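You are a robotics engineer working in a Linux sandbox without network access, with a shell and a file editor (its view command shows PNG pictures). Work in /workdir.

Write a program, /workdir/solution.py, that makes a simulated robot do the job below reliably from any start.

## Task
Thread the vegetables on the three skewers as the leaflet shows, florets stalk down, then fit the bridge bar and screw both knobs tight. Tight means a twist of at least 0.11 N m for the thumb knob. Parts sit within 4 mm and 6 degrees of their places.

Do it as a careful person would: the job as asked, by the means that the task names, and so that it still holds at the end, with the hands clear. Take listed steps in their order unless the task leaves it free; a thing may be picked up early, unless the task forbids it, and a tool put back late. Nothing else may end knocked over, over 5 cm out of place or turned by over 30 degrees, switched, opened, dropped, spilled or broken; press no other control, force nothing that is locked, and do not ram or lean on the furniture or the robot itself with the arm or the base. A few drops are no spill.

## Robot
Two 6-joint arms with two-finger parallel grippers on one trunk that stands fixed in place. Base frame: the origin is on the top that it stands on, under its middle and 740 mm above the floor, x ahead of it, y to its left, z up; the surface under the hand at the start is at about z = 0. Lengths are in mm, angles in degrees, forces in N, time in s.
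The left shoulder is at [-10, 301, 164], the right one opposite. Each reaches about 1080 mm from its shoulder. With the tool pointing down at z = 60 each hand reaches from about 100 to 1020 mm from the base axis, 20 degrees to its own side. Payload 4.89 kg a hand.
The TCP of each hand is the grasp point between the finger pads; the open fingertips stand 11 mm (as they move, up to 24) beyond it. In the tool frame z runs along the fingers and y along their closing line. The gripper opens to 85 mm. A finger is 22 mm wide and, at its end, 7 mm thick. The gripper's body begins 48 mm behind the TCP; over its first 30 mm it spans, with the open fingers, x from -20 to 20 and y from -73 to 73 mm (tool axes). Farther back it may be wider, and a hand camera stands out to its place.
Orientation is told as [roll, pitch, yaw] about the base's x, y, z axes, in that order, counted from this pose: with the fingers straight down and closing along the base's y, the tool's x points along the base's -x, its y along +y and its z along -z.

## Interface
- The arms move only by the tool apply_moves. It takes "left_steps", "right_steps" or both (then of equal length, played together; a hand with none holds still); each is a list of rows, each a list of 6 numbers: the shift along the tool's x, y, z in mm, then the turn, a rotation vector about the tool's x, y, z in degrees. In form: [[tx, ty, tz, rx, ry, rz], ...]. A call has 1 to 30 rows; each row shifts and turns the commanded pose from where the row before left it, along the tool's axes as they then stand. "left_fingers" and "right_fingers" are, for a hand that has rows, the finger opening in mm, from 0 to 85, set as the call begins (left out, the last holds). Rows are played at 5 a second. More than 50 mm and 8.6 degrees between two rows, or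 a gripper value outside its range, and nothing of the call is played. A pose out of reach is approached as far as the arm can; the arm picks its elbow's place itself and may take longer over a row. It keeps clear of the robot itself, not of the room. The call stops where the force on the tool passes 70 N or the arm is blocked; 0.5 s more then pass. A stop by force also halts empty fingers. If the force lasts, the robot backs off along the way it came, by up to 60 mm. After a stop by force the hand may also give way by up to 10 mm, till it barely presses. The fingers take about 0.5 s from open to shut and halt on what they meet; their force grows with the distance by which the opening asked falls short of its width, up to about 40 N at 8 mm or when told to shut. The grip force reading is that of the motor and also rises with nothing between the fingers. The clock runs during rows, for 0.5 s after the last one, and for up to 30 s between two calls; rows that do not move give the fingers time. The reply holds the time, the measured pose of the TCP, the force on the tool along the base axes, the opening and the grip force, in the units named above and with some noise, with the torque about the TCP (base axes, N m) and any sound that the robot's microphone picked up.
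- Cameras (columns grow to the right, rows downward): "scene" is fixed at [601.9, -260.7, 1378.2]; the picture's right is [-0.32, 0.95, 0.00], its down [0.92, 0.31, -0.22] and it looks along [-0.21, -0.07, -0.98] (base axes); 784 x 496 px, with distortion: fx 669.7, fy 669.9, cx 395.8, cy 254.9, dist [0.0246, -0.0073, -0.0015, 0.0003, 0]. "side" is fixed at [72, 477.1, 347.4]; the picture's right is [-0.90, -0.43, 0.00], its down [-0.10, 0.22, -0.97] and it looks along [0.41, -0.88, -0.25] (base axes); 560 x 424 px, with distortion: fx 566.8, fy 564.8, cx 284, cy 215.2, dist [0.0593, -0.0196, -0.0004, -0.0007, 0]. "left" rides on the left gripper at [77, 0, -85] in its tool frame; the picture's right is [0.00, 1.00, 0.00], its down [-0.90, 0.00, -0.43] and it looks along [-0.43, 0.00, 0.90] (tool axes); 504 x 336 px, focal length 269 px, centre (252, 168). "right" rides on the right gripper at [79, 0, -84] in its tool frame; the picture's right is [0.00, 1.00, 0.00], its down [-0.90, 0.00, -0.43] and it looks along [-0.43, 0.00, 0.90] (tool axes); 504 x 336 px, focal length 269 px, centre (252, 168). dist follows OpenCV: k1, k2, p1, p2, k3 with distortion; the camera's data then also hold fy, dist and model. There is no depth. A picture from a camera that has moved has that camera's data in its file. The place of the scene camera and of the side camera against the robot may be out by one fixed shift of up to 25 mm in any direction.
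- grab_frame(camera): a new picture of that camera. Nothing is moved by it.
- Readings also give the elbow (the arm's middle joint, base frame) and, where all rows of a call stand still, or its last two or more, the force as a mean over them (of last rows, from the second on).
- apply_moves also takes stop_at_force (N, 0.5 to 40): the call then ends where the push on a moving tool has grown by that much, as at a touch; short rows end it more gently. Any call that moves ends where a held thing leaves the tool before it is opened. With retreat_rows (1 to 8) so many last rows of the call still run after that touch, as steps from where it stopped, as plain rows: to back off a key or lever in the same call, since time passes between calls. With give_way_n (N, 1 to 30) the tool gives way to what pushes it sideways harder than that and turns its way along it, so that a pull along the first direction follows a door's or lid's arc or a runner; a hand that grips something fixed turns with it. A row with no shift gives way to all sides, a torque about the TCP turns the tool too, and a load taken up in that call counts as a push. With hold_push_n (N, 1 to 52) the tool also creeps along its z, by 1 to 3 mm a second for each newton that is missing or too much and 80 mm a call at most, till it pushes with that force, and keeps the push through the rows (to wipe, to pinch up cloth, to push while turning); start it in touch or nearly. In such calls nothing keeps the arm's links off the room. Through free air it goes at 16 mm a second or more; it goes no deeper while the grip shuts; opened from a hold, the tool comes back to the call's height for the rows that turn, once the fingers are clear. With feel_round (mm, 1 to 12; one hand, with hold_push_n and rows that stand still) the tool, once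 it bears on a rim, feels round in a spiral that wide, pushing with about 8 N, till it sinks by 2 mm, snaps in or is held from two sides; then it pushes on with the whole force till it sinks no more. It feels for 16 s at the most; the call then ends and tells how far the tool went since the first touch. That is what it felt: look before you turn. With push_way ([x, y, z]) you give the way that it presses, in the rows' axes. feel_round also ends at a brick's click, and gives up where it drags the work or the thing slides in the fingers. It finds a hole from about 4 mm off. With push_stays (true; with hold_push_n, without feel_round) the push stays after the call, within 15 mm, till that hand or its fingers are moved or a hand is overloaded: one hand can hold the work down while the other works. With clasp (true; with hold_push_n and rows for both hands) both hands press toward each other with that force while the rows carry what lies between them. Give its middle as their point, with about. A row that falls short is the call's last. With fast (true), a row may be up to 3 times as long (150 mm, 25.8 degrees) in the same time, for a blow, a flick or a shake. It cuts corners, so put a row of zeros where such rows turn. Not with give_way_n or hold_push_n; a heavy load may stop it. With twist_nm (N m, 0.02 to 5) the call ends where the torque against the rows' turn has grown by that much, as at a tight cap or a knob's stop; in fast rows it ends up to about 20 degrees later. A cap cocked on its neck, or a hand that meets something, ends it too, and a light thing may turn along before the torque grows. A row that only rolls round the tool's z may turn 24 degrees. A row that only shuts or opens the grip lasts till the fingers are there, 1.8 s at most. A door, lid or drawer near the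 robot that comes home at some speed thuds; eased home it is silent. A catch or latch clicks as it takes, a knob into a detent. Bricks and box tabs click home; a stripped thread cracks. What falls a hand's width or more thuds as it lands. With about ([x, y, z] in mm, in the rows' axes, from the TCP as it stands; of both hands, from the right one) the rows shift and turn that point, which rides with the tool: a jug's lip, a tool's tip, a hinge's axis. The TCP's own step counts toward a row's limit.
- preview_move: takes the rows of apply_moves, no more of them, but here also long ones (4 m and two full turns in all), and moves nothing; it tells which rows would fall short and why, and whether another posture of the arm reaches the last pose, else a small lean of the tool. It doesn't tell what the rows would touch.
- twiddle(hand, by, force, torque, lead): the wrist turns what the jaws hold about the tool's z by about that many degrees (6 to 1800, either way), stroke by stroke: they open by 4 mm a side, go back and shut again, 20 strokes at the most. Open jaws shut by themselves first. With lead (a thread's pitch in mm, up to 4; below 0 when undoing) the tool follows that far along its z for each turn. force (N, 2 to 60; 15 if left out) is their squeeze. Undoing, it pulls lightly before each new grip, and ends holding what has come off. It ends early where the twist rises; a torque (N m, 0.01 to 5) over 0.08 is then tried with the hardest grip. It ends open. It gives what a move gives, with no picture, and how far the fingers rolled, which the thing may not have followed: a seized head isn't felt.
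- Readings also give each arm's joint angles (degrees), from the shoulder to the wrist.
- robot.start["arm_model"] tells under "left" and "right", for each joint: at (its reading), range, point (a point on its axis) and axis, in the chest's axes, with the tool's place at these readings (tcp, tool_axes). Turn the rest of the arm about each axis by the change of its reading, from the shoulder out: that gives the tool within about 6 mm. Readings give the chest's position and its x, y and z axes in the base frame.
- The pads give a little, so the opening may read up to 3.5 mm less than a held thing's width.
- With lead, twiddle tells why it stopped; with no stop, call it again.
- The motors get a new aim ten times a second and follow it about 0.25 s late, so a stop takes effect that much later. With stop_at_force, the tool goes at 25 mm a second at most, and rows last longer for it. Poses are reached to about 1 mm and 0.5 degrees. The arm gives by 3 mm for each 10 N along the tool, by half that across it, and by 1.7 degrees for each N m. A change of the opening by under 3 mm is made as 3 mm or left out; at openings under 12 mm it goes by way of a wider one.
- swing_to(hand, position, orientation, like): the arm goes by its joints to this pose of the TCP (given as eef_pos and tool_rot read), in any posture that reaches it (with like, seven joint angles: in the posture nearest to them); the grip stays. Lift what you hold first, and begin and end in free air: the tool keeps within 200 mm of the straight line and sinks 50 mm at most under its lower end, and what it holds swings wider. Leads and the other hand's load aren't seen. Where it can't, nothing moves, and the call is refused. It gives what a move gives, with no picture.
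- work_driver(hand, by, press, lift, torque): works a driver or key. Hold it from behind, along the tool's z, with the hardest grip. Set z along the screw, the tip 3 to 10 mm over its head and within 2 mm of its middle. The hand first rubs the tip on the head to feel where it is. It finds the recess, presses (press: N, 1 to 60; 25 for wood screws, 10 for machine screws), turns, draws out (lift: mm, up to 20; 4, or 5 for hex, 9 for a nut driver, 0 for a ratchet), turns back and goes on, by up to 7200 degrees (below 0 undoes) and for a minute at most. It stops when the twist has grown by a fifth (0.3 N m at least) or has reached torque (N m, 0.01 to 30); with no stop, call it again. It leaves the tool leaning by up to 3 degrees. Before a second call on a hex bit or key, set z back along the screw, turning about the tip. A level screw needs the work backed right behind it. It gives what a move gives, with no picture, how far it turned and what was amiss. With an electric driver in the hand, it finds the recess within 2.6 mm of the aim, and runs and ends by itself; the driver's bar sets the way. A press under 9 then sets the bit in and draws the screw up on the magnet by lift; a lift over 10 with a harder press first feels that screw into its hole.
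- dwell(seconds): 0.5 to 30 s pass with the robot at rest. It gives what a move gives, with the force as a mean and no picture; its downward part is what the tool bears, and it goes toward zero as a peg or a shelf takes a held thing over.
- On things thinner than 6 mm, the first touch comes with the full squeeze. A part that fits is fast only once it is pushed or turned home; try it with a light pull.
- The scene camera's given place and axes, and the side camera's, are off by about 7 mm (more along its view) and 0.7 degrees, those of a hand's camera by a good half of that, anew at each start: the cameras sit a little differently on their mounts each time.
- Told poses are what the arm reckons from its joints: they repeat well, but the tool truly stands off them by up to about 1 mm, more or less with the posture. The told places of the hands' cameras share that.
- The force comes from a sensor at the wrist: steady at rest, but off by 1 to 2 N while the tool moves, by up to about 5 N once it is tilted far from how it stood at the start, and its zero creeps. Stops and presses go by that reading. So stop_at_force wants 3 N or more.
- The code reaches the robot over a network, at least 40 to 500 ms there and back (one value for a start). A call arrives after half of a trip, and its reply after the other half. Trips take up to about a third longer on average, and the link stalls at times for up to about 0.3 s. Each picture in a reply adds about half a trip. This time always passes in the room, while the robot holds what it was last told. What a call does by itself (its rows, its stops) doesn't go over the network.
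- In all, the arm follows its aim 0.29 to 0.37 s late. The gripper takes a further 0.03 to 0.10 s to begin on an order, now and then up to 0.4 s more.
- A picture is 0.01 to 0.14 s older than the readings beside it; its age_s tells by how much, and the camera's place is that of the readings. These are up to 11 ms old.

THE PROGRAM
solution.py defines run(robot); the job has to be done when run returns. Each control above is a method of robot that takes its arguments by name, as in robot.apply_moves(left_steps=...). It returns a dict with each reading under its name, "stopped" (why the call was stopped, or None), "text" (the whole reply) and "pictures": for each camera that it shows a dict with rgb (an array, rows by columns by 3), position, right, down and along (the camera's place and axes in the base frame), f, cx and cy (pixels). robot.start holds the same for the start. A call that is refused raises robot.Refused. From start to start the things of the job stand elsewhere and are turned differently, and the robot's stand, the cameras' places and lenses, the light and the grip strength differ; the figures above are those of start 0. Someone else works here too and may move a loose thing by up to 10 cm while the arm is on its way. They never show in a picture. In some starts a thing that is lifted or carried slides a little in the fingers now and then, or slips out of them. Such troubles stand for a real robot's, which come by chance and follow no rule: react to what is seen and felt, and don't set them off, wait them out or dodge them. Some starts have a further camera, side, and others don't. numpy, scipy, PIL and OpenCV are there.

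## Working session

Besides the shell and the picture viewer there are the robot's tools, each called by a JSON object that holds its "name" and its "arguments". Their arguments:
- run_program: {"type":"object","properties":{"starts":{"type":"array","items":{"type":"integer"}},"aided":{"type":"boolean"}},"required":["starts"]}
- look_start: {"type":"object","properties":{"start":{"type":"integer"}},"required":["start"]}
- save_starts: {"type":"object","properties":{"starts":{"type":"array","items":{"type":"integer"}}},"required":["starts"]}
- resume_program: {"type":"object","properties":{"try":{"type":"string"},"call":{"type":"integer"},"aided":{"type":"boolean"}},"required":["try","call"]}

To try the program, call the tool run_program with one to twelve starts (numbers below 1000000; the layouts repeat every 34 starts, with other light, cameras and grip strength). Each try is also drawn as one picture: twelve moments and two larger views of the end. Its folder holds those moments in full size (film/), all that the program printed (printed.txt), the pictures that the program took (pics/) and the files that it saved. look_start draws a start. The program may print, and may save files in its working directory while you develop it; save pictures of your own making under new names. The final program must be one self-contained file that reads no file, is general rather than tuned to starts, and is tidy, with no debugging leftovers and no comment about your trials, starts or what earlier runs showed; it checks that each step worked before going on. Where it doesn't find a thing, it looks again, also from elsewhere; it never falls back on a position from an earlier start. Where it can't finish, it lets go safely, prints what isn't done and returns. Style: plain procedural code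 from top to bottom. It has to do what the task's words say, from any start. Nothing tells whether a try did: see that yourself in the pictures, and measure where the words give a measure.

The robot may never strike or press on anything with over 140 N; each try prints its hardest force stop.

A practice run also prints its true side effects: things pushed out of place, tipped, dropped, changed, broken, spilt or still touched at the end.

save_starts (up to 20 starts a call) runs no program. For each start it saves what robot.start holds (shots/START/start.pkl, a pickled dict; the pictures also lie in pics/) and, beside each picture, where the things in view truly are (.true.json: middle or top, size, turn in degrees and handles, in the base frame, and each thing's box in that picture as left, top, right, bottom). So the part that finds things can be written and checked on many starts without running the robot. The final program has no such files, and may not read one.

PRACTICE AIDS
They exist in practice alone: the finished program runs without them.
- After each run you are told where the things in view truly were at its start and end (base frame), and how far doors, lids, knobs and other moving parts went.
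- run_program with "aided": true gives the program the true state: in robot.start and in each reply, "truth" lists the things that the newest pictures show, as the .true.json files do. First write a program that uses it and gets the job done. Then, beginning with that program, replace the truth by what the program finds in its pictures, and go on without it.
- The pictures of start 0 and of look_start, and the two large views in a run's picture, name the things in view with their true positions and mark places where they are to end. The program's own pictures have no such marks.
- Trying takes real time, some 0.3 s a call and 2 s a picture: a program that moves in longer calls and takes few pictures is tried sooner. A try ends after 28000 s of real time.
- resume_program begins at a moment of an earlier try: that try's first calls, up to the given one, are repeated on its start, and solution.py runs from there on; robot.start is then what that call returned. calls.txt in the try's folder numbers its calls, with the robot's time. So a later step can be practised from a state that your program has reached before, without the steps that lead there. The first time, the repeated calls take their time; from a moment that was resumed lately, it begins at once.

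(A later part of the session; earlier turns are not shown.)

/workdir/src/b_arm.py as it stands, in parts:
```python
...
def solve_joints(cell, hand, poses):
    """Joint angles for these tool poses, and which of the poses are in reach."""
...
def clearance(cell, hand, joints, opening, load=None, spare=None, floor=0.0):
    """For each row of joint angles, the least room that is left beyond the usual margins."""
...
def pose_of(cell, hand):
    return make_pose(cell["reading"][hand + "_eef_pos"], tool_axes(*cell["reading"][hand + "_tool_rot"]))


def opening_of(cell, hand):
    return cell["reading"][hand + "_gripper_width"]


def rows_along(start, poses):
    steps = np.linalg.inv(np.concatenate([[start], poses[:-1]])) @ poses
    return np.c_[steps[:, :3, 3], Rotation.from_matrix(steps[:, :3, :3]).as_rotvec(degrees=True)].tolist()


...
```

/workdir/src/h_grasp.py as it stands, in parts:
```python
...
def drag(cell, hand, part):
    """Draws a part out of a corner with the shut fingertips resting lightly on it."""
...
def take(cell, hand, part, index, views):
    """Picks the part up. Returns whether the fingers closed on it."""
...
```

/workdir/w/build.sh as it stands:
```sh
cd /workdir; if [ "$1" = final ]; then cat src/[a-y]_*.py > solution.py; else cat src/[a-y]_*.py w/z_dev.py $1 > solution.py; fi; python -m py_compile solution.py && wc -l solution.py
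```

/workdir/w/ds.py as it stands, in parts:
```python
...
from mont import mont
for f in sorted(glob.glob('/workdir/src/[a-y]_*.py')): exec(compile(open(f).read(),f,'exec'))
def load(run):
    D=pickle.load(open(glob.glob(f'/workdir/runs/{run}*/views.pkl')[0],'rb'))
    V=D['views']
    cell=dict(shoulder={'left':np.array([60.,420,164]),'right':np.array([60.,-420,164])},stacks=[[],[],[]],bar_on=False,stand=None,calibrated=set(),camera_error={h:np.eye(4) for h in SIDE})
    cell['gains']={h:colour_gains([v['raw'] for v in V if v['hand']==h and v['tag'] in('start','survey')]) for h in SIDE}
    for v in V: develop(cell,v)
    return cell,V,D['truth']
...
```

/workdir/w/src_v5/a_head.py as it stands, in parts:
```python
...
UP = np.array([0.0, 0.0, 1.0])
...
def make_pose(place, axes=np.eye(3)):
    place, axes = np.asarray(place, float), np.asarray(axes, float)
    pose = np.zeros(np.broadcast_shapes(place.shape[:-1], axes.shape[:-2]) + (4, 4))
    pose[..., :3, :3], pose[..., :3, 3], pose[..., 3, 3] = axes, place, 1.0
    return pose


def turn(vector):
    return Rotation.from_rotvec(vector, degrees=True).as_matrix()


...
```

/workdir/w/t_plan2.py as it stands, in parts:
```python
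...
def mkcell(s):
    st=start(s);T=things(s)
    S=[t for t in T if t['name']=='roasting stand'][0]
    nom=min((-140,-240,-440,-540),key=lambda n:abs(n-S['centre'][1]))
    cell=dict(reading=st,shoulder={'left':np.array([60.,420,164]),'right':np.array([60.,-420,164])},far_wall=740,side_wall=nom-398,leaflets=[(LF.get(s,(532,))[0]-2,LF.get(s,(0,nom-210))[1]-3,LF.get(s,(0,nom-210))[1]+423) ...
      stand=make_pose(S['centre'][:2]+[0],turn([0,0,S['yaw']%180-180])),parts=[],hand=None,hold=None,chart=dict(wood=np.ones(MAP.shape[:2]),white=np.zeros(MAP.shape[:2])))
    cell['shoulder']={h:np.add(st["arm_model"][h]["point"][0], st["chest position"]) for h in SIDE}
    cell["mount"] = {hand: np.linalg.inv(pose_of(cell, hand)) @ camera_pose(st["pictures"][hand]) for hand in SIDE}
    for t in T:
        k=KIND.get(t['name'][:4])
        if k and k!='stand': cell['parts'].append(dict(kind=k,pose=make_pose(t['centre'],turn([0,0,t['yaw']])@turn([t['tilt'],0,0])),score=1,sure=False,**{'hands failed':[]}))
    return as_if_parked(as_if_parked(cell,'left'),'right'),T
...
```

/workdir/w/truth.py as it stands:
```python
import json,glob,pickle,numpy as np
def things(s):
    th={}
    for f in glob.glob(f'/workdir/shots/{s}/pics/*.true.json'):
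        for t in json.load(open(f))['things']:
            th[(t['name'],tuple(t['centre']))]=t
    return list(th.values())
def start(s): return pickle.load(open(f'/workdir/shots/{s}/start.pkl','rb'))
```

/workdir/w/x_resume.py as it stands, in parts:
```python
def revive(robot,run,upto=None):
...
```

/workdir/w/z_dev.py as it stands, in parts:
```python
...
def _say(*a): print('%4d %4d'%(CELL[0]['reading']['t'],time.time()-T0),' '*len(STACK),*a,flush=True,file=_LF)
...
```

```bash
cd /workdir && ls w runs | head -150; cat w/x_resume.py; cat w/x1.py; grep -n "preview" runs/037_start20/calls.txt | sed -n 1,5p; sed -n 270,300p runs/037_start20/calls.txt | cut -c1-200
```

```text
runs:
003_start12
004_start12
005_start0
006_start20
006_start3
006_start6
007_start12
008_start12
009_start6
010_start12
011_start12
012_start12
013_start12
014_start12
015_start10
015_start17
015_start30
016_start13
016_start30
017_start30
018_start30
019_start15
019_start2
019_start22
019_start24
019_start32
019_start7
020_start14
020_start3
020_start30
020_start5
021_start13
021_start2
022_start12
022_start2
023_start2
024_start13
025_start13
026_start13
027_start13
027_start2
028_start13
029_start13
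030_start0
030_start1
030_start10
030_start23
031_start1
032_start23
033_start23
034_start1
035_start23
036_start23
037_start17
037_start20
037_start22
037_start4

w:
a.png
b.png
build.sh
c.png
cal_006_start20.pkl
cal_006_start3.pkl
cal_006_start6.pkl
cam.py
d.png
dev_base.py
dev_data.py
dev_grip.py
dev_phys.py
ds.py
e1.py
ed.py
kin0.py
lib0.py
mont.py
o1.txt
o2.txt
plan2.txt
prev2.pkl
prev3.pkl
src_v1
src_v2
src_v3
src_v4
src_v5
stat.py
t1.py
t2.py
t3.py
t_cal.py
t_cal2.py
t_det.py
t_exam.py
t_plan.py
t_plan2.py
t_tray.py
truth.py
x1.py
x_data.py
x_hard.py
x_near.py
x_prev.py
x_resume.py
x_torque.py
x_torque2.py
z_dev.py


def revive(robot,run,upto=None):
    D=pickle.load(open('/workdir/runs/%s/views.pkl'%run,'rb'));cell=CELL[0]=D['cell'];V=D['views']
    cell.update(robot=robot,reading=robot.start,hold=None,hand=None)
    cell['survey']=[v for v in V[:24] if v['tag'] in('start','survey')]
    for v in cell['survey']: develop(cell,v)
    stacks,bar=cell['stacks'],cell['bar_on'];cell.update(stacks=[[],[],[]],bar_on=False)
    cell['chart']=top_view(cell,[v for v in cell['survey'] if v['tag']=='survey'])
    cell.update(stacks=stacks,bar_on=bar)
    for p in cell['parts']: p['hands failed']=[]
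    return cell
_gh=guide_home
def guide_home(cell,h,z,slack):
    def tr(s):
        T=cell['robot'].grab_frame(camera=h)['truth'];_say(s,pose_of(cell,h)[:3,3],[(t['centre'],t['tilt'],t['yaw']) for t in T if t['name'][:4] in('brid','roas')])
    tr('begin')
    _gh(cell,h,z,2.5);tr('home')
    mid=pose_of(cell,h)
    for x,y,s in [(1.6,0,0),(-1.6,0,0),(0,1.6,0),(0,-1.6,0),(0,0,1.2),(0,0,-1.2),(1.2,1.2,.5),(-1.2,-1.2,.5),(1.2,-1.2,-.5),(-1.2,1.2,-.5)]:
        move_straight(cell,h,shifted(mid,13*UP),3)
        move_straight(cell,h,make_pose(mid[:3,3]+[x,y,13],turn(s*UP)@mid[:3,:3]))
        _say('--- try',x,y,s,_rd(cell,h))
        slide_down(cell,h,z+8,6)
        _gh(cell,h,z,2.5);tr('home')
def run(robot):
    cell=revive(robot,'030_start23');cell['hand']='left'
    print(fit_part(cell,'bar',1))
1:1 0.3 s preview_move
4:4 9.2 s preview_move
7:7 13.8 s preview_move
10:10 17.9 s preview_move
13:13 22.4 s preview_move
270 520.4 s apply_moves
271 520.9 s grab_frame
272 524.2 s preview_move
273 527.2 s apply_moves
274 527.8 s grab_frame
275 528.5 s preview_move
276 532.4 s apply_moves
277 532.9 s grab_frame
278 538.4 s apply_moves
279 538.9 s preview_move
280 539.5 s preview_move
281 540.0 s preview_move
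282 540.6 s preview_move
283 541.2 s preview_move
284 541.7 s preview_move
285 542.2 s preview_move
286 545.1 s apply_moves
287 545.6 s grab_frame
288 549.9 s apply_moves
289 552.0 s apply_moves
290 554.2 s apply_moves
291 555.7 s apply_moves
292 557.4 s apply_moves
293 559.6 s apply_moves
294 561.3 s apply_moves
295 563.6 s apply_moves
296 565.2 s apply_moves
297 567.5 s apply_moves
298 569.4 s apply_moves
299 571.6 s apply_moves
300 572.1 s preview_move
```

```bash
cd /workdir && for s in 22 17 4; do echo == $s; grep -E "FAILED|NOT THERE|STOP|refused|EXTRA|False|put_down|drag|twists|try_knob|twiddle" runs/037_start$s/log.txt | cut -c1-210; done
```

```text
== 22
 694  615    drag left to [ 453.2 -109.7    6. ]
 694  615   take left FAILED [ 453.2 -109.7    6. ] tilt 10.1 yaw -90.6 w 0.0 26.2N F [0.2, 0.0, -0.6]
 749  658    STOP ['take'] [ 452.6 -110.9   35.6] w 37.2 0.1N F [-0.7, -1.0, 1.1] stopped in row 3 (right hand): the force on the tool changed by as much as was asked; the commanded pose now lies on the row's l
 752  669   take right FAILED [ 452.2 -108.4    5. ] tilt 0.0 yaw -90.7 w 37.2 0.0N F [-1.4, -0.7, -0.1]
 896 1142   twiddle 720.0 [373.7, -85.9, 142.7] [-0.08, -0.09, 0.01] None 
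 948 1437   twiddle 720.0 [373.6, -85.1, 140.9] [-0.02, 0.01, -0.01] None 
1000 1722   twiddle 695.0 [372.8, -84.6, 138.1] [-0.07, -0.05, 0.01] the twist at the wrist rose to the torque asked for 
1100 1898   twiddle 720.0 [373.1, -216.4, 143.7] [-0.03, -0.04, -0.01] None 
1151 2036   twiddle 720.0 [372.4, -216.3, 141.7] [-0.07, -0.07, -0.01] None 
1203 2168   twiddle 720.0 [371.9, -216.1, 139.8] [-0.13, -0.02, 0.0] None 
1254 2210   twiddle 0.0 [371.8, -216.1, 139.9] [-0.1, -0.08, 0.0] the twist at the wrist rose to the torque asked for 
1298 2307   twists 4 0.10 0.07 0.27 0.27 0.10 0.13 0.11 0.11 0.16 0.18 0.24 0.28 0.38 0.39 0.40 [([372.0, -150.0], -90.0), ('', -104.0), ('', 112.0)]
1312 2353   twists -0.5 0.19 0.32 0.32 0.22 0.19 0.23 0.21 
1320 2387   twists 0.75 -0.02 0.27 0.27 0.36 0.31 0.33 0.24 [([372.0, -150.0], -90.0), ('', -104.0), ('', 112.0)]
1325 2393  try_knob 1
1352 2476   twists 4 0.30 0.37 0.38 0.40 0.34 0.28 0.22 0.16 0.17 0.26 0.29 0.35 0.29 0.35 [([372.0, -150.0], -90.0), ('', -114.0), ('', 112.0)]
1365 2522   twists -0.5 0.20 0.33 0.31 0.25 0.20 0.24 0.26 
1373 2558   twists 0.75 0.16 0.26 0.25 0.29 0.37 0.36 0.34 [([372.0, -150.0], -90.0), ('', -114.0), ('', 112.0)]
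1378 2563  try_knob 1
1397 2610   twists -0.5 0.09 0.34 0.32 0.27 0.16 0.20 0.15 
1404 2643   twists 0.75 0.21 0.22 0.20 0.36 0.35 0.33 0.33 [([372.0, -150.0], -90.0), ('', -114.0), ('', 112.0)]
1410 2648  try_knob 0
== 17
 708  936   twiddle 720.0 [357.8, -74.9, 143.4] [0.0, 0.06, 0.0] None 
 752 1197   twiddle 720.0 [357.5, -74.4, 143.0] [0.04, 0.14, -0.02] None 
 803 1475   twiddle 720.0 [356.9, -74.3, 141.2] [0.04, 0.07, -0.01] None 
 854 1524   twiddle 13.0 [356.6, -74.0, 141.4] [-0.03, 0.02, -0.01] the twist at the wrist rose to the torque asked for 
 904 1673   twiddle 720.0 [363.6, -205.6, 142.7] [0.05, 0.06, 0.0] None 
 947 1808   twiddle 720.0 [362.9, -205.6, 141.3] [0.08, 0.09, -0.01] None 
 997 1970   twiddle 665.0 [362.8, -205.8, 139.0] [0.05, 0.07, -0.01] the twist at the wrist rose to the torque asked for 
1088 2084   twists 4 0.08 0.23 0.44 0.47 0.54 0.12 0.13 0.14 0.10 0.16 0.11 0.12 0.17 0.09 0.26 0.29 0.25 0.51 0.49 [([360.0, -140.0], -87.0), ('', 171.0), ('', -31.0)]
1101 2134   twists -0.5 0.29 0.46 0.42 0.44 0.44 0.31 0.29 
1108 2170   twists 0.75 0.09 0.02 0.13 0.22 0.15 0.19 0.20 [([360.0, -139.0], -87.0), ('', 171.0), ('', -30.0)]
1113 2176  try_knob 1
1137 2259   twists 4 0.18 0.21 0.18 0.21 0.41 0.38 0.52 0.58 0.50 0.39 0.35 0.24 0.25 0.30 [([360.0, -139.0], -87.0), ('', 142.0), ('', -30.0)]
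1150 2305   twists -0.5 0.15 0.49 0.48 0.43 0.43 0.43 0.31 
1157 2338   twists 0.75 -0.09 0.18 0.33 0.33 0.31 0.24 0.24 [([360.0, -139.0], -87.0), ('', 143.0), ('', -29.0)]
1162 2343  try_knob 1
1179 2389   twists -0.5 0.08 0.28 0.27 0.40 0.20 0.15 0.21 
1186 2424   twists 0.75 0.19 0.17 0.25 0.33 0.33 0.31 0.33 [([360.0, -139.0], -87.0), ('', 143.0), ('', -27.0)]
1191 2428  try_knob 0
== 4
 930 1179   twiddle 720.0 [366.9, -73.2, 142.8] [0.0, 0.05, 0.01] None 
 982 1447   twiddle 720.0 [366.1, -73.5, 141.4] [0.09, 0.11, 0.02] None 
1036 1730   twiddle 720.0 [365.8, -73.1, 138.7] [0.08, 0.07, 0.0] None 
1089 1780   twiddle 13.0 [365.8, -72.9, 138.8] [0.1, 0.06, 0.01] the twist at the wrist rose to the torque asked for 
1142 1812    STOP ['put_down'] [ 225.4 -124.7   28.1] w 26.3 24.4N F [0.7, -0.7, -0.1] stopped in row 17 (left hand): the force on the tool changed by as much as was asked; the commanded pose now lies on the ro
1146 1814   put_down [ 225.1 -124.2   98. ]
1197 2006   twiddle 720.0 [367.7, -204.1, 141.8] [0.15, 0.12, -0.01] None 
1249 2145   twiddle 720.0 [367.2, -203.4, 140.1] [0.08, 0.1, 0.0] None 
1303 2278   twiddle 720.0 [366.6, -204.0, 138.0] [0.15, 0.1, 0.01] None 
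1357 2315   twiddle 0.0 [366.5, -204.0, 138.0] [0.09, 0.12, -0.02] the twist at the wrist rose to the torque asked for 
1415 2470   twists 4 0.04 0.05 0.10 0.06 0.05 0.10 0.13 0.17 0.17 0.28 0.25 0.21 0.21 0.27 0.31 0.25 0.23 0.18 0.12 0.13 0.18 0.22 [([366.0, -138.0], -90.0), ('', -113.0), ('', -27.0)]
1432 2527   twists -0.5 0.12 0.23 0.19 0.27 0.11 0.20 0.18 
1441 2570   twists 0.75 0.11 0.27 0.24 0.31 0.21 0.23 0.28 [([366.0, -138.0], -89.0), ('', -113.0), ('', -27.0)]
1448 2577  try_knob 1
1486 2714   twists 4 0.23 0.26 0.31 0.31 0.29 0.24 0.32 0.35 0.28 0.23 0.20 0.12 0.16 0.21 0.23 0.31 0.22 0.28 0.33 0.31 [([366.0, -138.0], -90.0), ('', -113.0), ('', -41.0)]
1504 2775   twists -0.5 0.18 0.22 0.11 0.23 0.15 0.16 0.20 
1513 2821   twists 0.75 0.17 0.19 0.16 0.20 0.20 0.15 0.10 [([366.0, -138.0], -90.0), ('', -113.0), ('', -40.0)]
1540 2953   twists 4 0.12 0.15 0.22 0.34 0.29 0.24 0.33 0.35 0.30 0.24 0.17 0.14 0.16 0.18 0.27 0.32 0.26 0.18 0.33 0.32 [([366.0, -138.0], -90.0), ('', -113.0), ('', -42.0)]
1558 3013   twists -0.5 0.16 0.15 0.20 0.18 0.21 0.14 0.17 
1567 3058   twists 0.75 0.20 0.23 0.23 0.23 0.19 0.17 0.14 [([366.0, -138.0], -90.0), ('', -113.0), ('', -42.0)]
1595 3196   twists 4 0.15 0.16 0.23 0.26 0.29 0.29 0.29 0.33 0.27 0.26 0.22 0.17 0.16 0.17 0.23 0.33 0.25 0.19 0.30 0.33 0.26 [([366.0, -138.0], -90.0), ('', -113.0), ('', -43.0)]
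1614 3257   twists -0.5 0.17 0.21 0.17 0.18 0.19 0.14 0.19 
1623 3304   twists 0.75 0.24 0.21 0.22 0.21 0.15 0.20 0.21 [([366.0, -138.0], -90.0), ('', -113.0), ('', -43.0)]
1629 3311  try_knob 3
1652 3366   twists -0.5 0.05 0.18 0.25 0.18 0.13 0.25 0.14 
1661 3408   twists 0.75 0.25 0.33 0.28 0.32 0.34 0.22 0.33 [([366.0, -138.0], -90.0), ('', -112.0), ('', -43.0)]
1667 3416  try_knob 0
```

```bash
cd /workdir && awk '/=== bar on 1/{f=1} f' runs/037_start22/log.txt | head -40 | cut -c1-220; echo; awk '/=== knob on 2/{f=1} f' runs/037_start4/log.txt | head -16 | cut -c1-220; cat w/x_prev.py
```

```text
 675  599  === bar on 1
 682  606    measure_part bar [ 453.2 -109.7    6. ] tilt 10.1 yaw -90.6 score 0.84 v[100, 101] err [1.2 0.3 1. ] true tilt 0 yaw -91.0
 694  615    drag left to [ 453.2 -109.7    6. ]
 694  615   take left FAILED [ 453.2 -109.7    6. ] tilt 10.1 yaw -90.6 w 0.0 26.2N F [0.2, 0.0, -0.6]
 702  621    measure_stand [0.9][ 374.7 -151.1   -0. ] tilt 0.0 yaw -90.4 err [0.7 0.9 0. ] true tilt 0 yaw -90.0 v103
 702  621   look_round [([453.0, -110.0], 0.93, 1), ([410.0, -297.0], 0.5, 0), ([335.0, -297.0], 0.5, 0)]
 730  642    measure_stand [0.99][ 373.9 -150.6   -0. ] tilt 0.0 yaw -90.2 err [-0.1  1.4  0. ] true tilt 0 yaw -90.0 v109
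 730  642   learn_camera right True [-3.   6.1 -2. ] [-0.0, 0.54, -0.01]
 738  648    measure_part bar [ 452.3 -108.4    5. ] tilt 0.0 yaw -90.7 score 0.99 v[110, 111] err [ 0.3  1.6 -0. ] true tilt 0 yaw -91.0
 749  658    STOP ['take'] [ 452.6 -110.9   35.6] w 37.2 0.1N F [-0.7, -1.0, 1.1] stopped in row 3 (right hand): the force on the tool changed by as much as was asked; the commanded pose now lies on the row's line, as fa
 752  669   take right FAILED [ 452.2 -108.4    5. ] tilt 0.0 yaw -90.7 w 37.2 0.0N F [-1.4, -0.7, -0.1]
 762  676    measure_stand [0.98][ 374.3 -150.6   -0. ] tilt 0.0 yaw -90.2 err [0.3 1.4 0. ] true tilt 0 yaw -90.0 v114
 762  676   look_round [([452.0, -108.0], 0.93, 2), ([410.0, -297.0], 0.5, 0), ([335.0, -297.0], 0.5, 0)]
 770  683    measure_part bar [ 452.3 -108.8    5. ] tilt 0.0 yaw -90.6 score 0.99 v[115, 116] err [ 0.3  1.2 -0. ] true tilt 0 yaw -91.0
 785  701   take right ok [22.8  0.  19.7] askew 10.1 w 22.0 32.3N F [-1.1, -0.3, -1.5]
 792  708    slide_seen 0.2 of 25 v119 err [ 1.5 -0.5  0.2] true tilt 10 yaw 90.0
 792  708    measure_stand [0.96][ 374.4 -149.7   -0. ] tilt 0.0 yaw -90.2 err [0.4 2.3 0. ] true tilt 0 yaw -90.0 v119
 840  783    slide_seen 0.2 of 25 v120 err [ 1.5 -0.6  0.1] true tilt 0 yaw 90.0
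 842  788   enter True spin 180 aim [0. 0.] (0.3,-0.6)0.5 (-0.1,1.2)0.6 (1.6,1.0)0.5 (-3.1,0.0)0.9 (-1.6,-4.1)2.2 (-2.3,-2.8)0.5 (-0.1,-3.8)6.7
 846  795    seen_on_skewer True v121 err [0.4 2.3 0. ] true tilt 0 yaw 90.0
 846  795  === knob on 0
 862  807    measure_part knob [ 254.7 -165.     8.5] tilt 0.0 yaw -2.3 score 0.88 v[122, 123] err [ 0.7 -0.  -0.5] true tilt 0 yaw -96.0
 876  818   take left ok [-0.3  0.  18.6] askew -0.4 w 26.8 32.3N F [0.1, 0.2, 0.0]
 880  823    slide_seen 0.3 of 24 v126 err [0.8 0.1 0.3] true tilt 0 yaw 177.0
 880  823    measure_stand [0.96][ 374.7 -151.7    0. ] tilt 0.0 yaw -90.3 err [0.7 0.3 0. ] true tilt 0 yaw -90.0 v126
 896  870    slide_seen 0.6 of 24 v127 err [0.4 0.1 0.4] true tilt 0 yaw 176.0
 896  870   enter True spin 0 aim [ 0.3 -0.4] (0.6,-0.3)2.5 (-0.5,-0.4)6.1
 896 1142   twiddle 720.0 [373.7, -85.9, 142.7] [-0.08, -0.09, 0.01] None 
 948 1437   twiddle 720.0 [373.6, -85.1, 140.9] [-0.02, 0.01, -0.01] None 
1000 1722   twiddle 695.0 [372.8, -84.6, 138.1] [-0.07, -0.05, 0.01] the twist at the wrist rose to the torque asked for 
1064 1726    seen_on_skewer True v128 err [ 2.  -1.7  0.5] true tilt 0 yaw 157.0
1064 1726  === knob on 2
1073 1732    measure_part knob [ 153.7 -224.7    8.5] tilt 0.0 yaw 13.5 score 0.88 v[129, 130] err [ 0.7  0.3 -0.5] true tilt 0 yaw -162.0
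1087 1743   take left ok [-0.   0.  19.1] askew 0.0 w 26.8 33.0N F [-0.5, 0.3, -0.7]
1091 1748    slide_seen 1.6 of 12 v133 err [0.8 0.6 0.1] true tilt 0 yaw -86.0
1091 1748    measure_stand [0.94][ 373.2 -150.    -0. ] tilt 0.0 yaw -89.8 err [0.2 0.  0. ] true tilt 0 yaw -90.0 v133
1100 1762    slide_seen 1.5 of 12 v134 err [0.4 0.5 0.3] true tilt 0 yaw -86.0
1100 1762   enter True spin 180 aim [ 0.  -0.5] (-0.2,-0.3)6.3
1100 1898   twiddle 720.0 [373.1, -216.4, 143.7] [-0.03, -0.04, -0.01] None 
1151 2036   twiddle 720.0 [372.4, -216.3, 141.7] [-0.07, -0.07, -0.01] None 

1107 1783  === knob on 2
1117 1791    measure_part knob [146.1 -32.3   8.5] tilt 0.0 yaw 3.0 score 0.92 v[114, 115] err [ 0.1 -0.3 -0.5] true tilt 0 yaw 31.0
1135 1804   take left ok [-1.4 -0.  19.7] askew -10.0 w 26.3 24.3N F [-0.4, -0.6, -1.5]
1142 1812    STOP ['put_down'] [ 225.4 -124.7   28.1] w 26.3 24.4N F [0.7, -0.7, -0.1] stopped in row 17 (left hand): the force on the tool changed by as much as was asked; the commanded pose now lies on the row's line, 
1146 1814   put_down [ 225.1 -124.2   98. ]
1155 1821    measure_stand [0.75, 0.75][ 367.  -139.1   -0. ] tilt 0.0 yaw -89.3 err [-0.  -0.1  0. ] true tilt 0 yaw -89.0 v119
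1155 1821   look_round [([224.0, -123.0], 0.94, 0), ([281.0, 297.0], 0.5, 0), ([359.0, 426.0], 0.61, 0)]
1165 1829    measure_part knob [ 224.  -123.1    8.5] tilt 0.0 yaw -6.0 score 0.92 v[120, 121] err [-0.  -0.1 -0.5] true tilt 0 yaw 64.0
1182 1842   take left ok [ 0.2 -0.  18.1] askew 0.1 w 26.3 24.5N F [0.7, -1.1, -1.6]
1187 1847    slide_seen 0.2 of 26 v124 err [0.8 0.1 0.3] true tilt 0 yaw -18.0
1187 1847    measure_stand [0.96][ 367.2 -139.     0. ] tilt 0.0 yaw -89.2 err [ 0.2 -0.   0. ] true tilt 0 yaw -89.0 v124
1197 1864    slide_seen 0.3 of 26 v125 err [ 0.4 -0.4  0.4] true tilt 0 yaw -18.0
1197 1864   enter True spin 0 aim [-0.6 -0. ] (-0.1,0.2)6.1
1197 2006   twiddle 720.0 [367.7, -204.1, 141.8] [0.15, 0.12, -0.01] None 
1249 2145   twiddle 720.0 [367.2, -203.4, 140.1] [0.08, 0.1, 0.0] None 
1303 2278   twiddle 720.0 [366.6, -204.0, 138.0] [0.15, 0.1, 0.01] None 


def do_job(cell):
    if not survey(cell,0): return
    R=[];rng=np.random.default_rng(1)
    for hand,count in (('right',700),('left',350)):
        take_over(cell,hand)
        for op,place,yaw in ((55,[330,-470,200],0),(55,[330,-380,200],90),(55,[330,-450,200],-90),(5,[330,-470,200],0)):
            if not travel(cell,hand,make_pose(place,tool_axes(0,20 if hand=='right' else 0,0)@turn(yaw*UP)) if hand=='right' else make_pose([330,-330,200],tool_axes(-25,0,0)@turn(yaw*UP)),op):
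                print('no way',hand,op,place,yaw);continue
            j0=joints_of(cell,hand);n=0;t0=time.time();k0=len(R)
            for _ in range(200):
                N=400
                a=np.radians(rng.uniform(-110,110,N));r=rng.uniform(95,230,N)
                P=np.c_[60+r*np.cos(a),-420+r*np.sin(a),rng.uniform(15,110,N)]
                w=rng.uniform(0,2*np.pi,N);lean=rng.uniform(0,70,N)
                A=turn(np.c_[np.cos(w),np.sin(w),0*w]*lean[:,None])@turn(rng.uniform(-180,180,N)[:,None]*UP)@TOOL_DOWN
                J,ok=solve_joints(cell,hand,make_pose(P,A));J=J[ok&(abs(J[:,5]-j0[5])<110)]
                room=clearance(cell,hand,J,op,floor=-15.)
                for j in J[(room>-12)&(room<22)][:12]:
                    share=1-np.linspace(1,0,31)[1:]**1.6
                    line=j0+share[:,None]*(j-j0)
                    if clearance(cell,hand,line,op,floor=-15.).min()<-13: continue
                    poses=arm_links(cell,hand,line)[0]
                    try: txt=cell['robot'].preview_move(**{hand+'_steps':rows_along(pose_of(cell,hand),poses)})['text']
                    except Exception as e: txt='REFUSED '+str(e)
                    R.append(dict(hand=hand,op=op,line=line,txt=txt,other=joints_of(cell,OTHER[hand])));n+=1
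                if n>=count/4 or time.time()-t0>240: break
            print(hand,op,n,sum('fall short' in r['txt'] for r in R[k0:]),time.time()-t0,flush=True)
    pickle.dump(R,open('prev.pkl','wb'))
```

```bash
cd /workdir && cat > w/x1.py <<'EOF'
def robot_agrees(cell,hand,poses):
    keep = np.unique(np.linspace(0, len(poses) - 1, min(len(poses), 30)).round().astype(int))
    t=cell["robot"].preview_move(**{hand + "_steps": rows_along(pose_of(cell, hand), poses[keep])})['text']
    J=solve_joints(cell,hand,poses[keep])[0]
    _say('PREVIEW',len(keep),'op',opening_of(cell,hand),'J',J[-3:].round().tolist(),'room',clearance(cell,hand,J,opening_of(cell,hand),floor=-15.)[-6:],'z',poses[-1][:3,2].round(2).tolist(),t[:600])
    return False
def run(robot):
    cell=revive(robot,'037_start20');cell['hand']='right';cell['stacks']=[['corn'],['courgette'],['pepper']]
    part=[p for p in cell['parts'] if p['kind']=='pepper' and p['sure']][0]
    part['pose']=make_pose([127,-500,6],turn(28.5*UP))
    take(cell,'right',part,0,[])
    drag(cell,'right',part)
    pickle.dump(dict(cell,robot=None,survey=None,reading={k:v for k,v in cell['reading'].items() if k!='pictures'}),open('cell.pkl','wb'))
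EOF
sh w/build.sh "w/x_resume.py w/x1.py"
```

```text
1800 solution.py
```

{"name": "resume_program", "arguments": {"try": "037_start20", "call": 277, "aided": true}}

```text
start 20: the program ran to its end; ended at 551 s after 24 calls; force stops 0; side effects: none; picture: runs/038_start20/film.png
truly, at the start (base frame, mm): roasting stand middle [368.0, -540.0, 62.0], turned -90.0 degrees; corn cob round middle [431.0, -263.0, 19.0], turned -155.0 degrees; pepper square middle [189.0, -557.0, 6.0], turned 98.0 degrees; courgette round middle [459.0, -425.0, 10.0], turned -22.0 degrees; cored floret middle [119.0, -786.0, 16.0], turned -42.0 degrees; courgette round middle [425.0, -136.0, 10.0], turned -171.0 degrees; cored floret middle [129.0, -678.0, 16.0], turned -23.0 degrees; corn cob round middle [432.0, -338.0, 19.0], turned 36.0 degrees; pepper square middle [201.0, -835.0, 6.0], turned 160.0 degrees; pepper square middle [208.0, -628.0, 6.0], turned -67.0 degrees; courgette round middle [350.0, -337.0, 18.0], turned 116.0 degrees; cored floret middle [274.0, -558.0, 16.0], turned -70.0 degrees; corn cob round middle [209.0, -374.0, 17.0], turned 112.0 degrees; bridge bar middle [459.0, -553.0, 5.0], turned -89.0 degrees; thumb knob middle [210.0, -493.0, 9.0], turned 34.0 degrees; thumb knob middle [198.0, -699.0, 9.0], turned -7.0 degrees
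truly, at the end (base frame, mm): roasting stand middle [368.0, -540.0, 62.0], turned -90.0 degrees; corn cob round middle [431.0, -263.0, 19.0], turned -155.0 degrees; pepper square middle [127.0, -500.0, 6.0], turned 118.0 degrees; courgette round middle [369.0, -541.0, 26.0], turned -126.0 degrees; cored floret middle [119.0, -786.0, 16.0], turned -42.0 degrees; courgette round middle [425.0, -136.0, 10.0], turned -171.0 degrees; cored floret middle [129.0, -678.0, 16.0], turned -23.0 degrees; corn cob round middle [432.0, -338.0, 19.0], turned 36.0 degrees; pepper square middle [201.0, -835.0, 6.0], turned 160.0 degrees; pepper square middle [369.0, -606.0, 22.0], turned -179.0 degrees; courgette round middle [350.0, -337.0, 18.0], turned 116.0 degrees; cored floret middle [274.0, -558.0, 16.0], turned -70.0 degrees; bridge bar middle [459.0, -553.0, 5.0], turned -89.0 degrees; thumb knob middle [210.0, -493.0, 9.0], turned 34.0 degrees; thumb knob middle [198.0, -699.0, 9.0], turned -7.0 degrees; prep board middle [373.0, -765.0, 4.0], turned -90.0 degrees
```

```bash
cd /workdir && cut -c1-620 runs/038_start20/log.txt
```

```text
 536  377   PREVIEW 6 op 55.2 J [[-78.0, -24.0, 148.0, 91.0, 110.0, -31.0], [-77.0, -22.0, 146.0, 86.0, 110.0, -23.0], [-77.0, -9.0, 153.0, 105.0, 110.0, -23.0]] room [24.9 18.1 11.7 10.4 13.4  0.5] z [-0.46, 0.49, -0.74] right hand would fall short: row 6 (row 6: the arm would meet the robot's body; short by 64.0 mm and 0.0 degrees; another posture of the arm reaches the last pose)
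 536  377   PREVIEW 10 op 55.2 J [[-83.0, -10.0, 142.0, 84.0, 108.0, -19.0], [-83.0, -7.0, 141.0, 81.0, 107.0, -13.0], [-83.0, 5.0, 146.0, 98.0, 107.0, -13.0]] room [24.9 24.9 24.1 16.9 10.9 -0.4] z [-0.39, 0.72, -0.57] right hand would fall short: row 10 (row 10: the arm would meet the robot's body; short by 70.0 mm and 0.0 degrees; another posture of the arm reaches the last pose)
 536  378   PREVIEW 9 op 55.2 J [[-86.0, -24.0, 146.0, 87.0, 107.0, -25.0], [-86.0, -22.0, 146.0, 84.0, 106.0, -19.0], [-86.0, -10.0, 152.0, 103.0, 106.0, -19.0]] room [24.9 24.9 21.8 14.6  8.1 -3.6] z [-0.32, 0.59, -0.74] right hand would fall short: row 9 (row 9: the arm would meet the robot's body; short by 70.0 mm and 0.0 degrees; another posture of the arm reaches the last pose)
 536  378   PREVIEW 30 op 55.2 J [[-77.0, -23.0, 146.0, 89.0, 110.0, 149.0], [-77.0, -22.0, 146.0, 86.0, 110.0, 157.0], [-77.0, -9.0, 153.0, 105.0, 110.0, 157.0]] room [24.9 24.1 19.7 16.7 13.4  0.5] z [-0.46, 0.49, -0.74] right hand would fall short: row 30 (row 30: the arm would meet the robot's body; short by 66.0 mm and 0.0 degrees; another posture of the arm reaches the last pose)
 536  379   PREVIEW 30 op 55.2 J [[-83.0, -8.0, 141.0, 82.0, 107.0, 161.0], [-83.0, -7.0, 141.0, 81.0, 107.0, 167.0], [-83.0, 5.0, 146.0, 98.0, 107.0, 167.0]] room [24.9 24.9 20.7 15.5 10.9 -0.4] z [-0.39, 0.72, -0.57] right hand would fall short: row 30 (row 30: the arm would meet the robot's body; short by 70.0 mm and 0.0 degrees; another posture of the arm reaches the last pose)
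 536  379   PREVIEW 8 op 55.2 J [[-74.0, -11.0, 142.0, 86.0, 111.0, -23.0], [-73.0, -7.0, 141.0, 82.0, 111.0, -16.0], [-73.0, 6.0, 146.0, 100.0, 111.0, -16.0]] room [24.9 24.9 23.3 18.2 13.5  3.6] z [-0.56, 0.59, -0.57] every row is in reach
 536  379   PREVIEW 30 op 55.2 J [[-73.0, -8.0, 141.0, 84.0, 111.0, 156.0], [-73.0, -7.0, 141.0, 82.0, 111.0, 164.0], [-73.0, 6.0, 146.0, 100.0, 111.0, 164.0]] room [24.9 24.9 24.9 22.6 13.5  3.6] z [-0.56, 0.59, -0.57] every row is in reach
 536  380   PREVIEW 30 op 55.2 J [[-86.0, -23.0, 146.0, 85.0, 106.0, 154.0], [-86.0, -22.0, 146.0, 84.0, 106.0, 161.0], [-86.0, -10.0, 152.0, 103.0, 106.0, 161.0]] room [12.2 10.1  8.8  8.2  8.1 -3.6] z [-0.32, 0.59, -0.74] right hand would fall short: row 30 (row 30: the arm would meet the robot's body; short by 70.0 mm and 1.0 degrees; another posture of the arm reaches the last pose)
 536  380   PREVIEW 8 op 55.2 J [[-66.0, -12.0, 143.0, 87.0, 114.0, -26.0], [-63.0, -8.0, 142.0, 84.0, 115.0, -19.0], [-63.0, 5.0, 147.0, 102.0, 115.0, -19.0]] room [24.9 24.9 19.5 12.9  7.5 -5.4] z [-0.7, 0.43, -0.57] right hand would fall short: row 8 (row 8: the arm would meet the robot's body; short by 53.0 mm and 0.0 degrees; another posture of the arm reaches the last pose)
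 536  381   PREVIEW 29 op 55.2 J [[-63.0, -10.0, 143.0, 87.0, 115.0, 153.0], [-63.0, -8.0, 142.0, 84.0, 115.0, 161.0], [-63.0, 5.0, 147.0, 102.0, 115.0, 161.0]] room [24.9 24.9 19.5 12.4  7.5 -5.4] z [-0.7, 0.43, -0.57] right hand would fall short: row 29 (row 29: the arm would meet the robot's body; short by 53.0 mm and 0.0 degrees; another posture of the arm reaches the last pose)
 536  381  take right FAILED [ 127. -500.    6.] tilt 0.0 yaw 28.5 w 55.2 0.2N F [-0.1, -0.7, 1.2]
 544  383   PREVIEW 17 op 0.0 J [[-36.0, -11.0, 154.0, 104.0, 129.0, -103.0], [-36.0, -5.0, 156.0, 112.0, 129.0, -103.0], [-51.0, 1.0, 155.0, 129.0, 137.0, -119.0]] room [18.1 10.6  3.3 -3.7 -3.7 21. ] z [-0.77, -0.22, -0.6] right hand would fall short: row 15, 16 (row 15: the arm would meet the robot's body; short by 3.0 mm and 3.0 degrees; another posture of the arm reaches the last pose)
 544  384   PREVIEW 15 op 0.0 J [[-36.0, -11.0, 154.0, 104.0, 129.0, 77.0], [-36.0, -5.0, 156.0, 112.0, 129.0, 77.0], [-51.0, 1.0, 155.0, 129.0, 137.0, 61.0]] room [20.1 14.9  5.3 -3.7 -3.7 21. ] z [-0.77, -0.22, -0.6] right hand would fall short: row 13, 14 (row 13: the arm would meet the robot's body; short by 5.0 mm and 4.0 degrees; another posture of the arm reaches the last pose)
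 544  384   PREVIEW 12 op 0.0 J [[-72.0, 11.0, 139.0, 85.0, 112.0, 1.0], [-72.0, 16.0, 140.0, 90.0, 112.0, 1.0], [-76.0, 21.0, 130.0, 87.0, 116.0, -0.0]] room [20.6 12.4  4.6 -2.4 -2.4 24.9] z [-0.62, 0.68, -0.38] right hand would fall short: row 10, 11 (row 10: the arm would meet the robot's body; short by 7.0 mm and 6.0 degrees; another posture of the arm reaches the last pose)
 544  384   PREVIEW 11 op 0.0 J [[-77.0, 11.0, 139.0, 84.0, 108.0, -19.0], [-77.0, 16.0, 140.0, 89.0, 108.0, -19.0], [-80.0, 22.0, 129.0, 85.0, 111.0, -20.0]] room [23.3 14.1  5.6 -2.5 -2.5 24.9] z [-0.5, 0.78, -0.38] right hand would fall short: row 9, 10 (row 9: the arm would meet the robot's body; short by 7.0 mm and 5.0 degrees; another posture of the arm reaches the last pose)
 544  385   PREVIEW 11 op 0.0 J [[-62.0, 11.0, 140.0, 86.0, 117.0, -1.0], [-62.0, 15.0, 141.0, 91.0, 117.0, -1.0], [-68.0, 20.0, 132.0, 89.0, 122.0, -4.0]] room [22.5 13.3  4.7 -2.9 -2.9 24.9] z [-0.78, 0.5, -0.38] right hand would fall short: row 9, 10 (row 9: the arm would meet the robot's body; short by 6.0 mm and 4.0 degrees; another posture of the arm reaches the last pose)
 544  385   PREVIEW 12 op 0.0 J [[-88.0, 11.0, 139.0, 83.0, 105.0, -17.0], [-88.0, 15.0, 140.0, 89.0, 105.0, -17.0], [-89.0, 22.0, 129.0, 84.0, 105.0, -18.0]] room [19.8 11.7  3.5 -3.1 -3.1 24.9] z [-0.28, 0.88, -0.38] right hand would fall short: row 10, 11 (row 10: the arm would meet the robot's body; short by 8.0 mm and 6.0 degrees; another posture of the arm reaches the last pose)
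 544  386   PREVIEW 12 op 0.0 J [[-62.0, 11.0, 139.0, 85.0, 116.0, 17.0], [-62.0, 16.0, 140.0, 90.0, 116.0, 17.0], [-68.0, 21.0, 132.0, 88.0, 121.0, 14.0]] room [19.  11.1  3.5 -3.2 -3.2 24.9] z [-0.77, 0.53, -0.37] right hand would fall short: row 10, 11 (row 10: the arm would meet the robot's body; short by 7.0 mm and 6.0 degrees; another posture of the arm reaches the last pose)
 544  386   PREVIEW 11 op 0.0 J [[-76.0, 12.0, 139.0, 83.0, 109.0, -36.0], [-76.0, 16.0, 139.0, 89.0, 109.0, -36.0], [-79.0, 22.0, 129.0, 85.0, 112.0, -38.0]] room [23.2 13.3  4.6 -3.2 -3.2 24.9] z [-0.53, 0.77, -0.37] right hand would fall short: row 9, 10 (row 9: the arm would meet the robot's body; short by 8.0 mm and 5.0 degrees; another posture of the arm reaches the last pose)
 544  387   PREVIEW 13 op 0.0 J [[-99.0, 10.0, 141.0, 83.0, 101.0, -16.0], [-99.0, 14.0, 142.0, 89.0, 101.0, -16.0], [-98.0, 22.0, 129.0, 84.0, 100.0, -15.0]] room [ 8.5  3.4 -0.7 -3.5 -3.5 24.9] z [-0.04, 0.92, -0.38] right hand would fall short: row 10, 11, 12 (row 10: the arm would meet the robot's body; short by 7.0 mm and 8.0 degrees; another posture of the arm reaches the last pose)
 544  387   PREVIEW 14 op 0.0 J [[-73.0, 12.0, 139.0, 84.0, 111.0, 19.0], [-73.0, 16.0, 139.0, 89.0, 111.0, 19.0], [-76.0, 22.0, 129.0, 85.0, 115.0, 18.0]] room [16.2  9.1  2.3 -3.5 -3.5 24.9] z [-0.6, 0.71, -0.37] right hand would fall short: row 12, 13 (row 12: the arm would meet the robot's body; short by 7.0 mm and 7.0 degrees; another posture of the arm reaches the last pose)
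 544  388   PREVIEW 11 op 0.0 J [[-87.0, 11.0, 139.0, 83.0, 106.0, -35.0], [-87.0, 16.0, 140.0, 88.0, 106.0, -35.0], [-88.0, 23.0, 128.0, 83.0, 106.0, -35.0]] room [21.7 12.3  4.4 -3.7 -3.7 24.9] z [-0.31, 0.88, -0.37] right hand would fall short: row 9, 10 (row 9: the arm would meet the robot's body; short by 10.0 mm and 8.0 degrees; another posture of the arm reaches the last pose)
 544  389   PREVIEW 15 op 0.0 J [[-111.0, 8.0, 143.0, 84.0, 98.0, -15.0], [-111.0, 13.0, 144.0, 90.0, 98.0, -15.0], [-107.0, 20.0, 131.0, 84.0, 94.0, -13.0]] room [23.7 11.5  2.  -3.9 -3.9 24.9] z [0.2, 0.9, -0.38] right hand would fall short: row 13, 14 (row 13: the arm would meet the robot's body; short by 19.0 mm and 8.0 degrees; another posture of the arm reaches the last pose)
 544  389  drag right to [ 127. -500.    6.]
```

```bash
cd /workdir && cat w/t_plan2.py; cat > w/t1.py <<'EOF'
import sys,pickle,numpy as np
sys.path.insert(0,'/workdir')
src=''.join(open(f).read() for f in sorted(__import__('glob').glob('/workdir/src/[a-y]_*.py')));exec(src)
np.set_printoptions(precision=1,suppress=True,linewidth=200)
cell=pickle.load(open('runs/038_start20/cell.pkl','rb'))
print(cell['shoulder'],cell['side_wall'],cell['leaflets'])
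import glob
for f in sorted(glob.glob('shots/*/start.pkl'),key=lambda f:int(f.split('/')[1])):
    s=pickle.load(open(f,'rb'))
    import json
    T=[json.load(open(g)) for g in glob.glob(f.replace('start.pkl','pics/*.true.json'))]
    st=[t for x in T for t in (x if isinstance(x,list) else x.get('things',[])) if t['name'].startswith('roast')]
    print(f.split('/')[1],np.add(s['arm_model']['right']['point'][0],s['chest position']),st[0].get('centre') if st else None)
EOF
python w/t1.py
```

```text
from ds import *
import time
from truth import things,start
LF={15:(535,-350),16:(519,-400),17:(529,-345),25:(539,-350),28:(542,-353),30:(540,-455),31:(529,-335),33:(533,-330),21:(513,-357),6:(513,-402),20:(518,-774)}
def mkcell(s):
    st=start(s);T=things(s)
    S=[t for t in T if t['name']=='roasting stand'][0]
    nom=min((-140,-240,-440,-540),key=lambda n:abs(n-S['centre'][1]))
    cell=dict(reading=st,shoulder={'left':np.array([60.,420,164]),'right':np.array([60.,-420,164])},far_wall=740,side_wall=nom-398,leaflets=[(LF.get(s,(532,))[0]-2,LF.get(s,(0,nom-210))[1]-3,LF.get(s,(0,nom-210))[1]+423),(570,nom+510,nom+960)],stacks=[[],[],[]],bar_on=False,
      stand=make_pose(S['centre'][:2]+[0],turn([0,0,S['yaw']%180-180])),parts=[],hand=None,hold=None,chart=dict(wood=np.ones(MAP.shape[:2]),white=np.zeros(MAP.shape[:2])))
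    cell['shoulder']={h:np.add(st["arm_model"][h]["point"][0], st["chest position"]) for h in SIDE}
    cell["mount"] = {hand: np.linalg.inv(pose_of(cell, hand)) @ camera_pose(st["pictures"][hand]) for hand in SIDE}
    for t in T:
        k=KIND.get(t['name'][:4])
        if k and k!='stand': cell['parts'].append(dict(kind=k,pose=make_pose(t['centre'],turn([0,0,t['yaw']])@turn([t['tilt'],0,0])),score=1,sure=False,**{'hands failed':[]}))
    return as_if_parked(as_if_parked(cell,'left'),'right'),T
if __name__=='__main__':
  for s in map(int,sys.argv[1:]):
    cell,T=mkcell(s);t0=time.process_time();out=[]
    for p in cell['parts']:
        k=p['kind'];idx=1 if k=='bar' else 0
        c={}
        if os.environ.get('HARD') and p['pose'][0,3]<520: continue
        for h in SIDE:
            pl=plan_grasps(cell,h,k,p['pose'],idx);c[h]=round(float(pl[0][0]),1) if pl else None
        if min(v if v is not None else 99 for v in c.values())>2: out.append((k,p['pose'][:2,3].astype(int).tolist(),int(round(tilt(p['pose']))),c['left'],c['right']))
    th={h:[len(plan_threading(cell,h,k,make_pose([0,0,fingertip(WIDTH[k])-GRIP_DEPTH[k]],TOOL_DOWN),i)) for k,i in(('pepper',0),('pepper',2),('bar',1),('knob',0),('knob',2))] for h in SIDE}
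    print(s,cell['stand'][:2,3].astype(int),'%.1fs'%(time.process_time()-t0),out,flush=True)
{'left': array([ 60.1, 420. , 163.9]), 'right': array([  60.1, -420. ,  163.9])} -939.0 [(np.float64(516.0), np.float64(-777.0), np.float64(-357.0)), (np.float64(579.0), np.float64(-36.0), np.float64(390.0))]
0 [  60.1 -420.   164. ] [353.0, -418.0, 62.0]
1 [  60.  -420.   164.1] [361.0, -169.0, 62.0]
2 [  60. -420.  164.] [359.0, -118.0, 62.0]
3 [  60. -420.  164.] [345.0, -155.0, 62.0]
4 [  60.1 -420.   164.1] [368.0, -140.0, 62.0]
5 [  60.1 -420.1  163.9] [296.0, -193.0, 62.0]
6 [  60. -420.  164.] [382.0, -125.0, 62.0]
7 [  60.1 -420.   163.8] [350.0, -244.0, 62.0]
8 [  60.  -419.9  164.1] [368.0, -140.0, 62.0]
9 [  60.  -419.9  164. ] [390.0, -155.0, 62.0]
10 [  59.9 -420.   164. ] [385.0, -553.0, 62.0]
11 [  60.1 -420.1  164. ] [339.0, -130.0, 62.0]
12 [  60.1 -420.1  163.9] [368.0, -140.0, 62.0]
13 [  60.  -419.8  164.1] [368.0, -540.0, 62.0]
14 [  60.1 -419.9  164. ] [361.0, -255.0, 62.0]
15 [  59.9 -419.9  163.8] [331.0, -119.0, 62.0]
16 [  60.  -419.9  164. ] [343.0, -160.0, 62.0]
17 [  60.  -420.   164.1] [361.0, -141.0, 62.0]
18 [  59.8 -420.2  164.2] [368.0, -240.0, 62.0]
19 [  59.9 -420.   163.8] [326.0, -118.0, 62.0]
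20 [  60.1 -420.   163.9] [368.0, -540.0, 62.0]
21 [  60.  -419.9  163.9] [376.0, -139.0, 62.0]
22 [  60.1 -419.8  163.8] [374.0, -152.0, 62.0]
23 [  60.  -420.   163.8] [360.0, -144.0, 62.0]
24 [  60.  -420.1  164.1] [368.0, -140.0, 62.0]
25 [  60. -420.  164.] [331.0, -138.0, 62.0]
26 [  59.9 -420.   164.1] [351.0, -143.0, 62.0]
27 [  60.  -419.9  164. ] [373.0, -154.0, 62.0]
28 [  60.1 -420.2  164. ] [368.0, -140.0, 62.0]
29 [  60.1 -420.1  164.1] [379.0, -115.0, 62.0]
30 [  60.  -419.9  164. ] [372.0, -226.0, 62.0]
31 [  59.9 -420.1  164. ] [332.0, -164.0, 62.0]
32 [  60.  -420.1  164.1] [353.0, -146.0, 62.0]
33 [  60.  -420.   164.2] [338.0, -163.0, 62.0]
```

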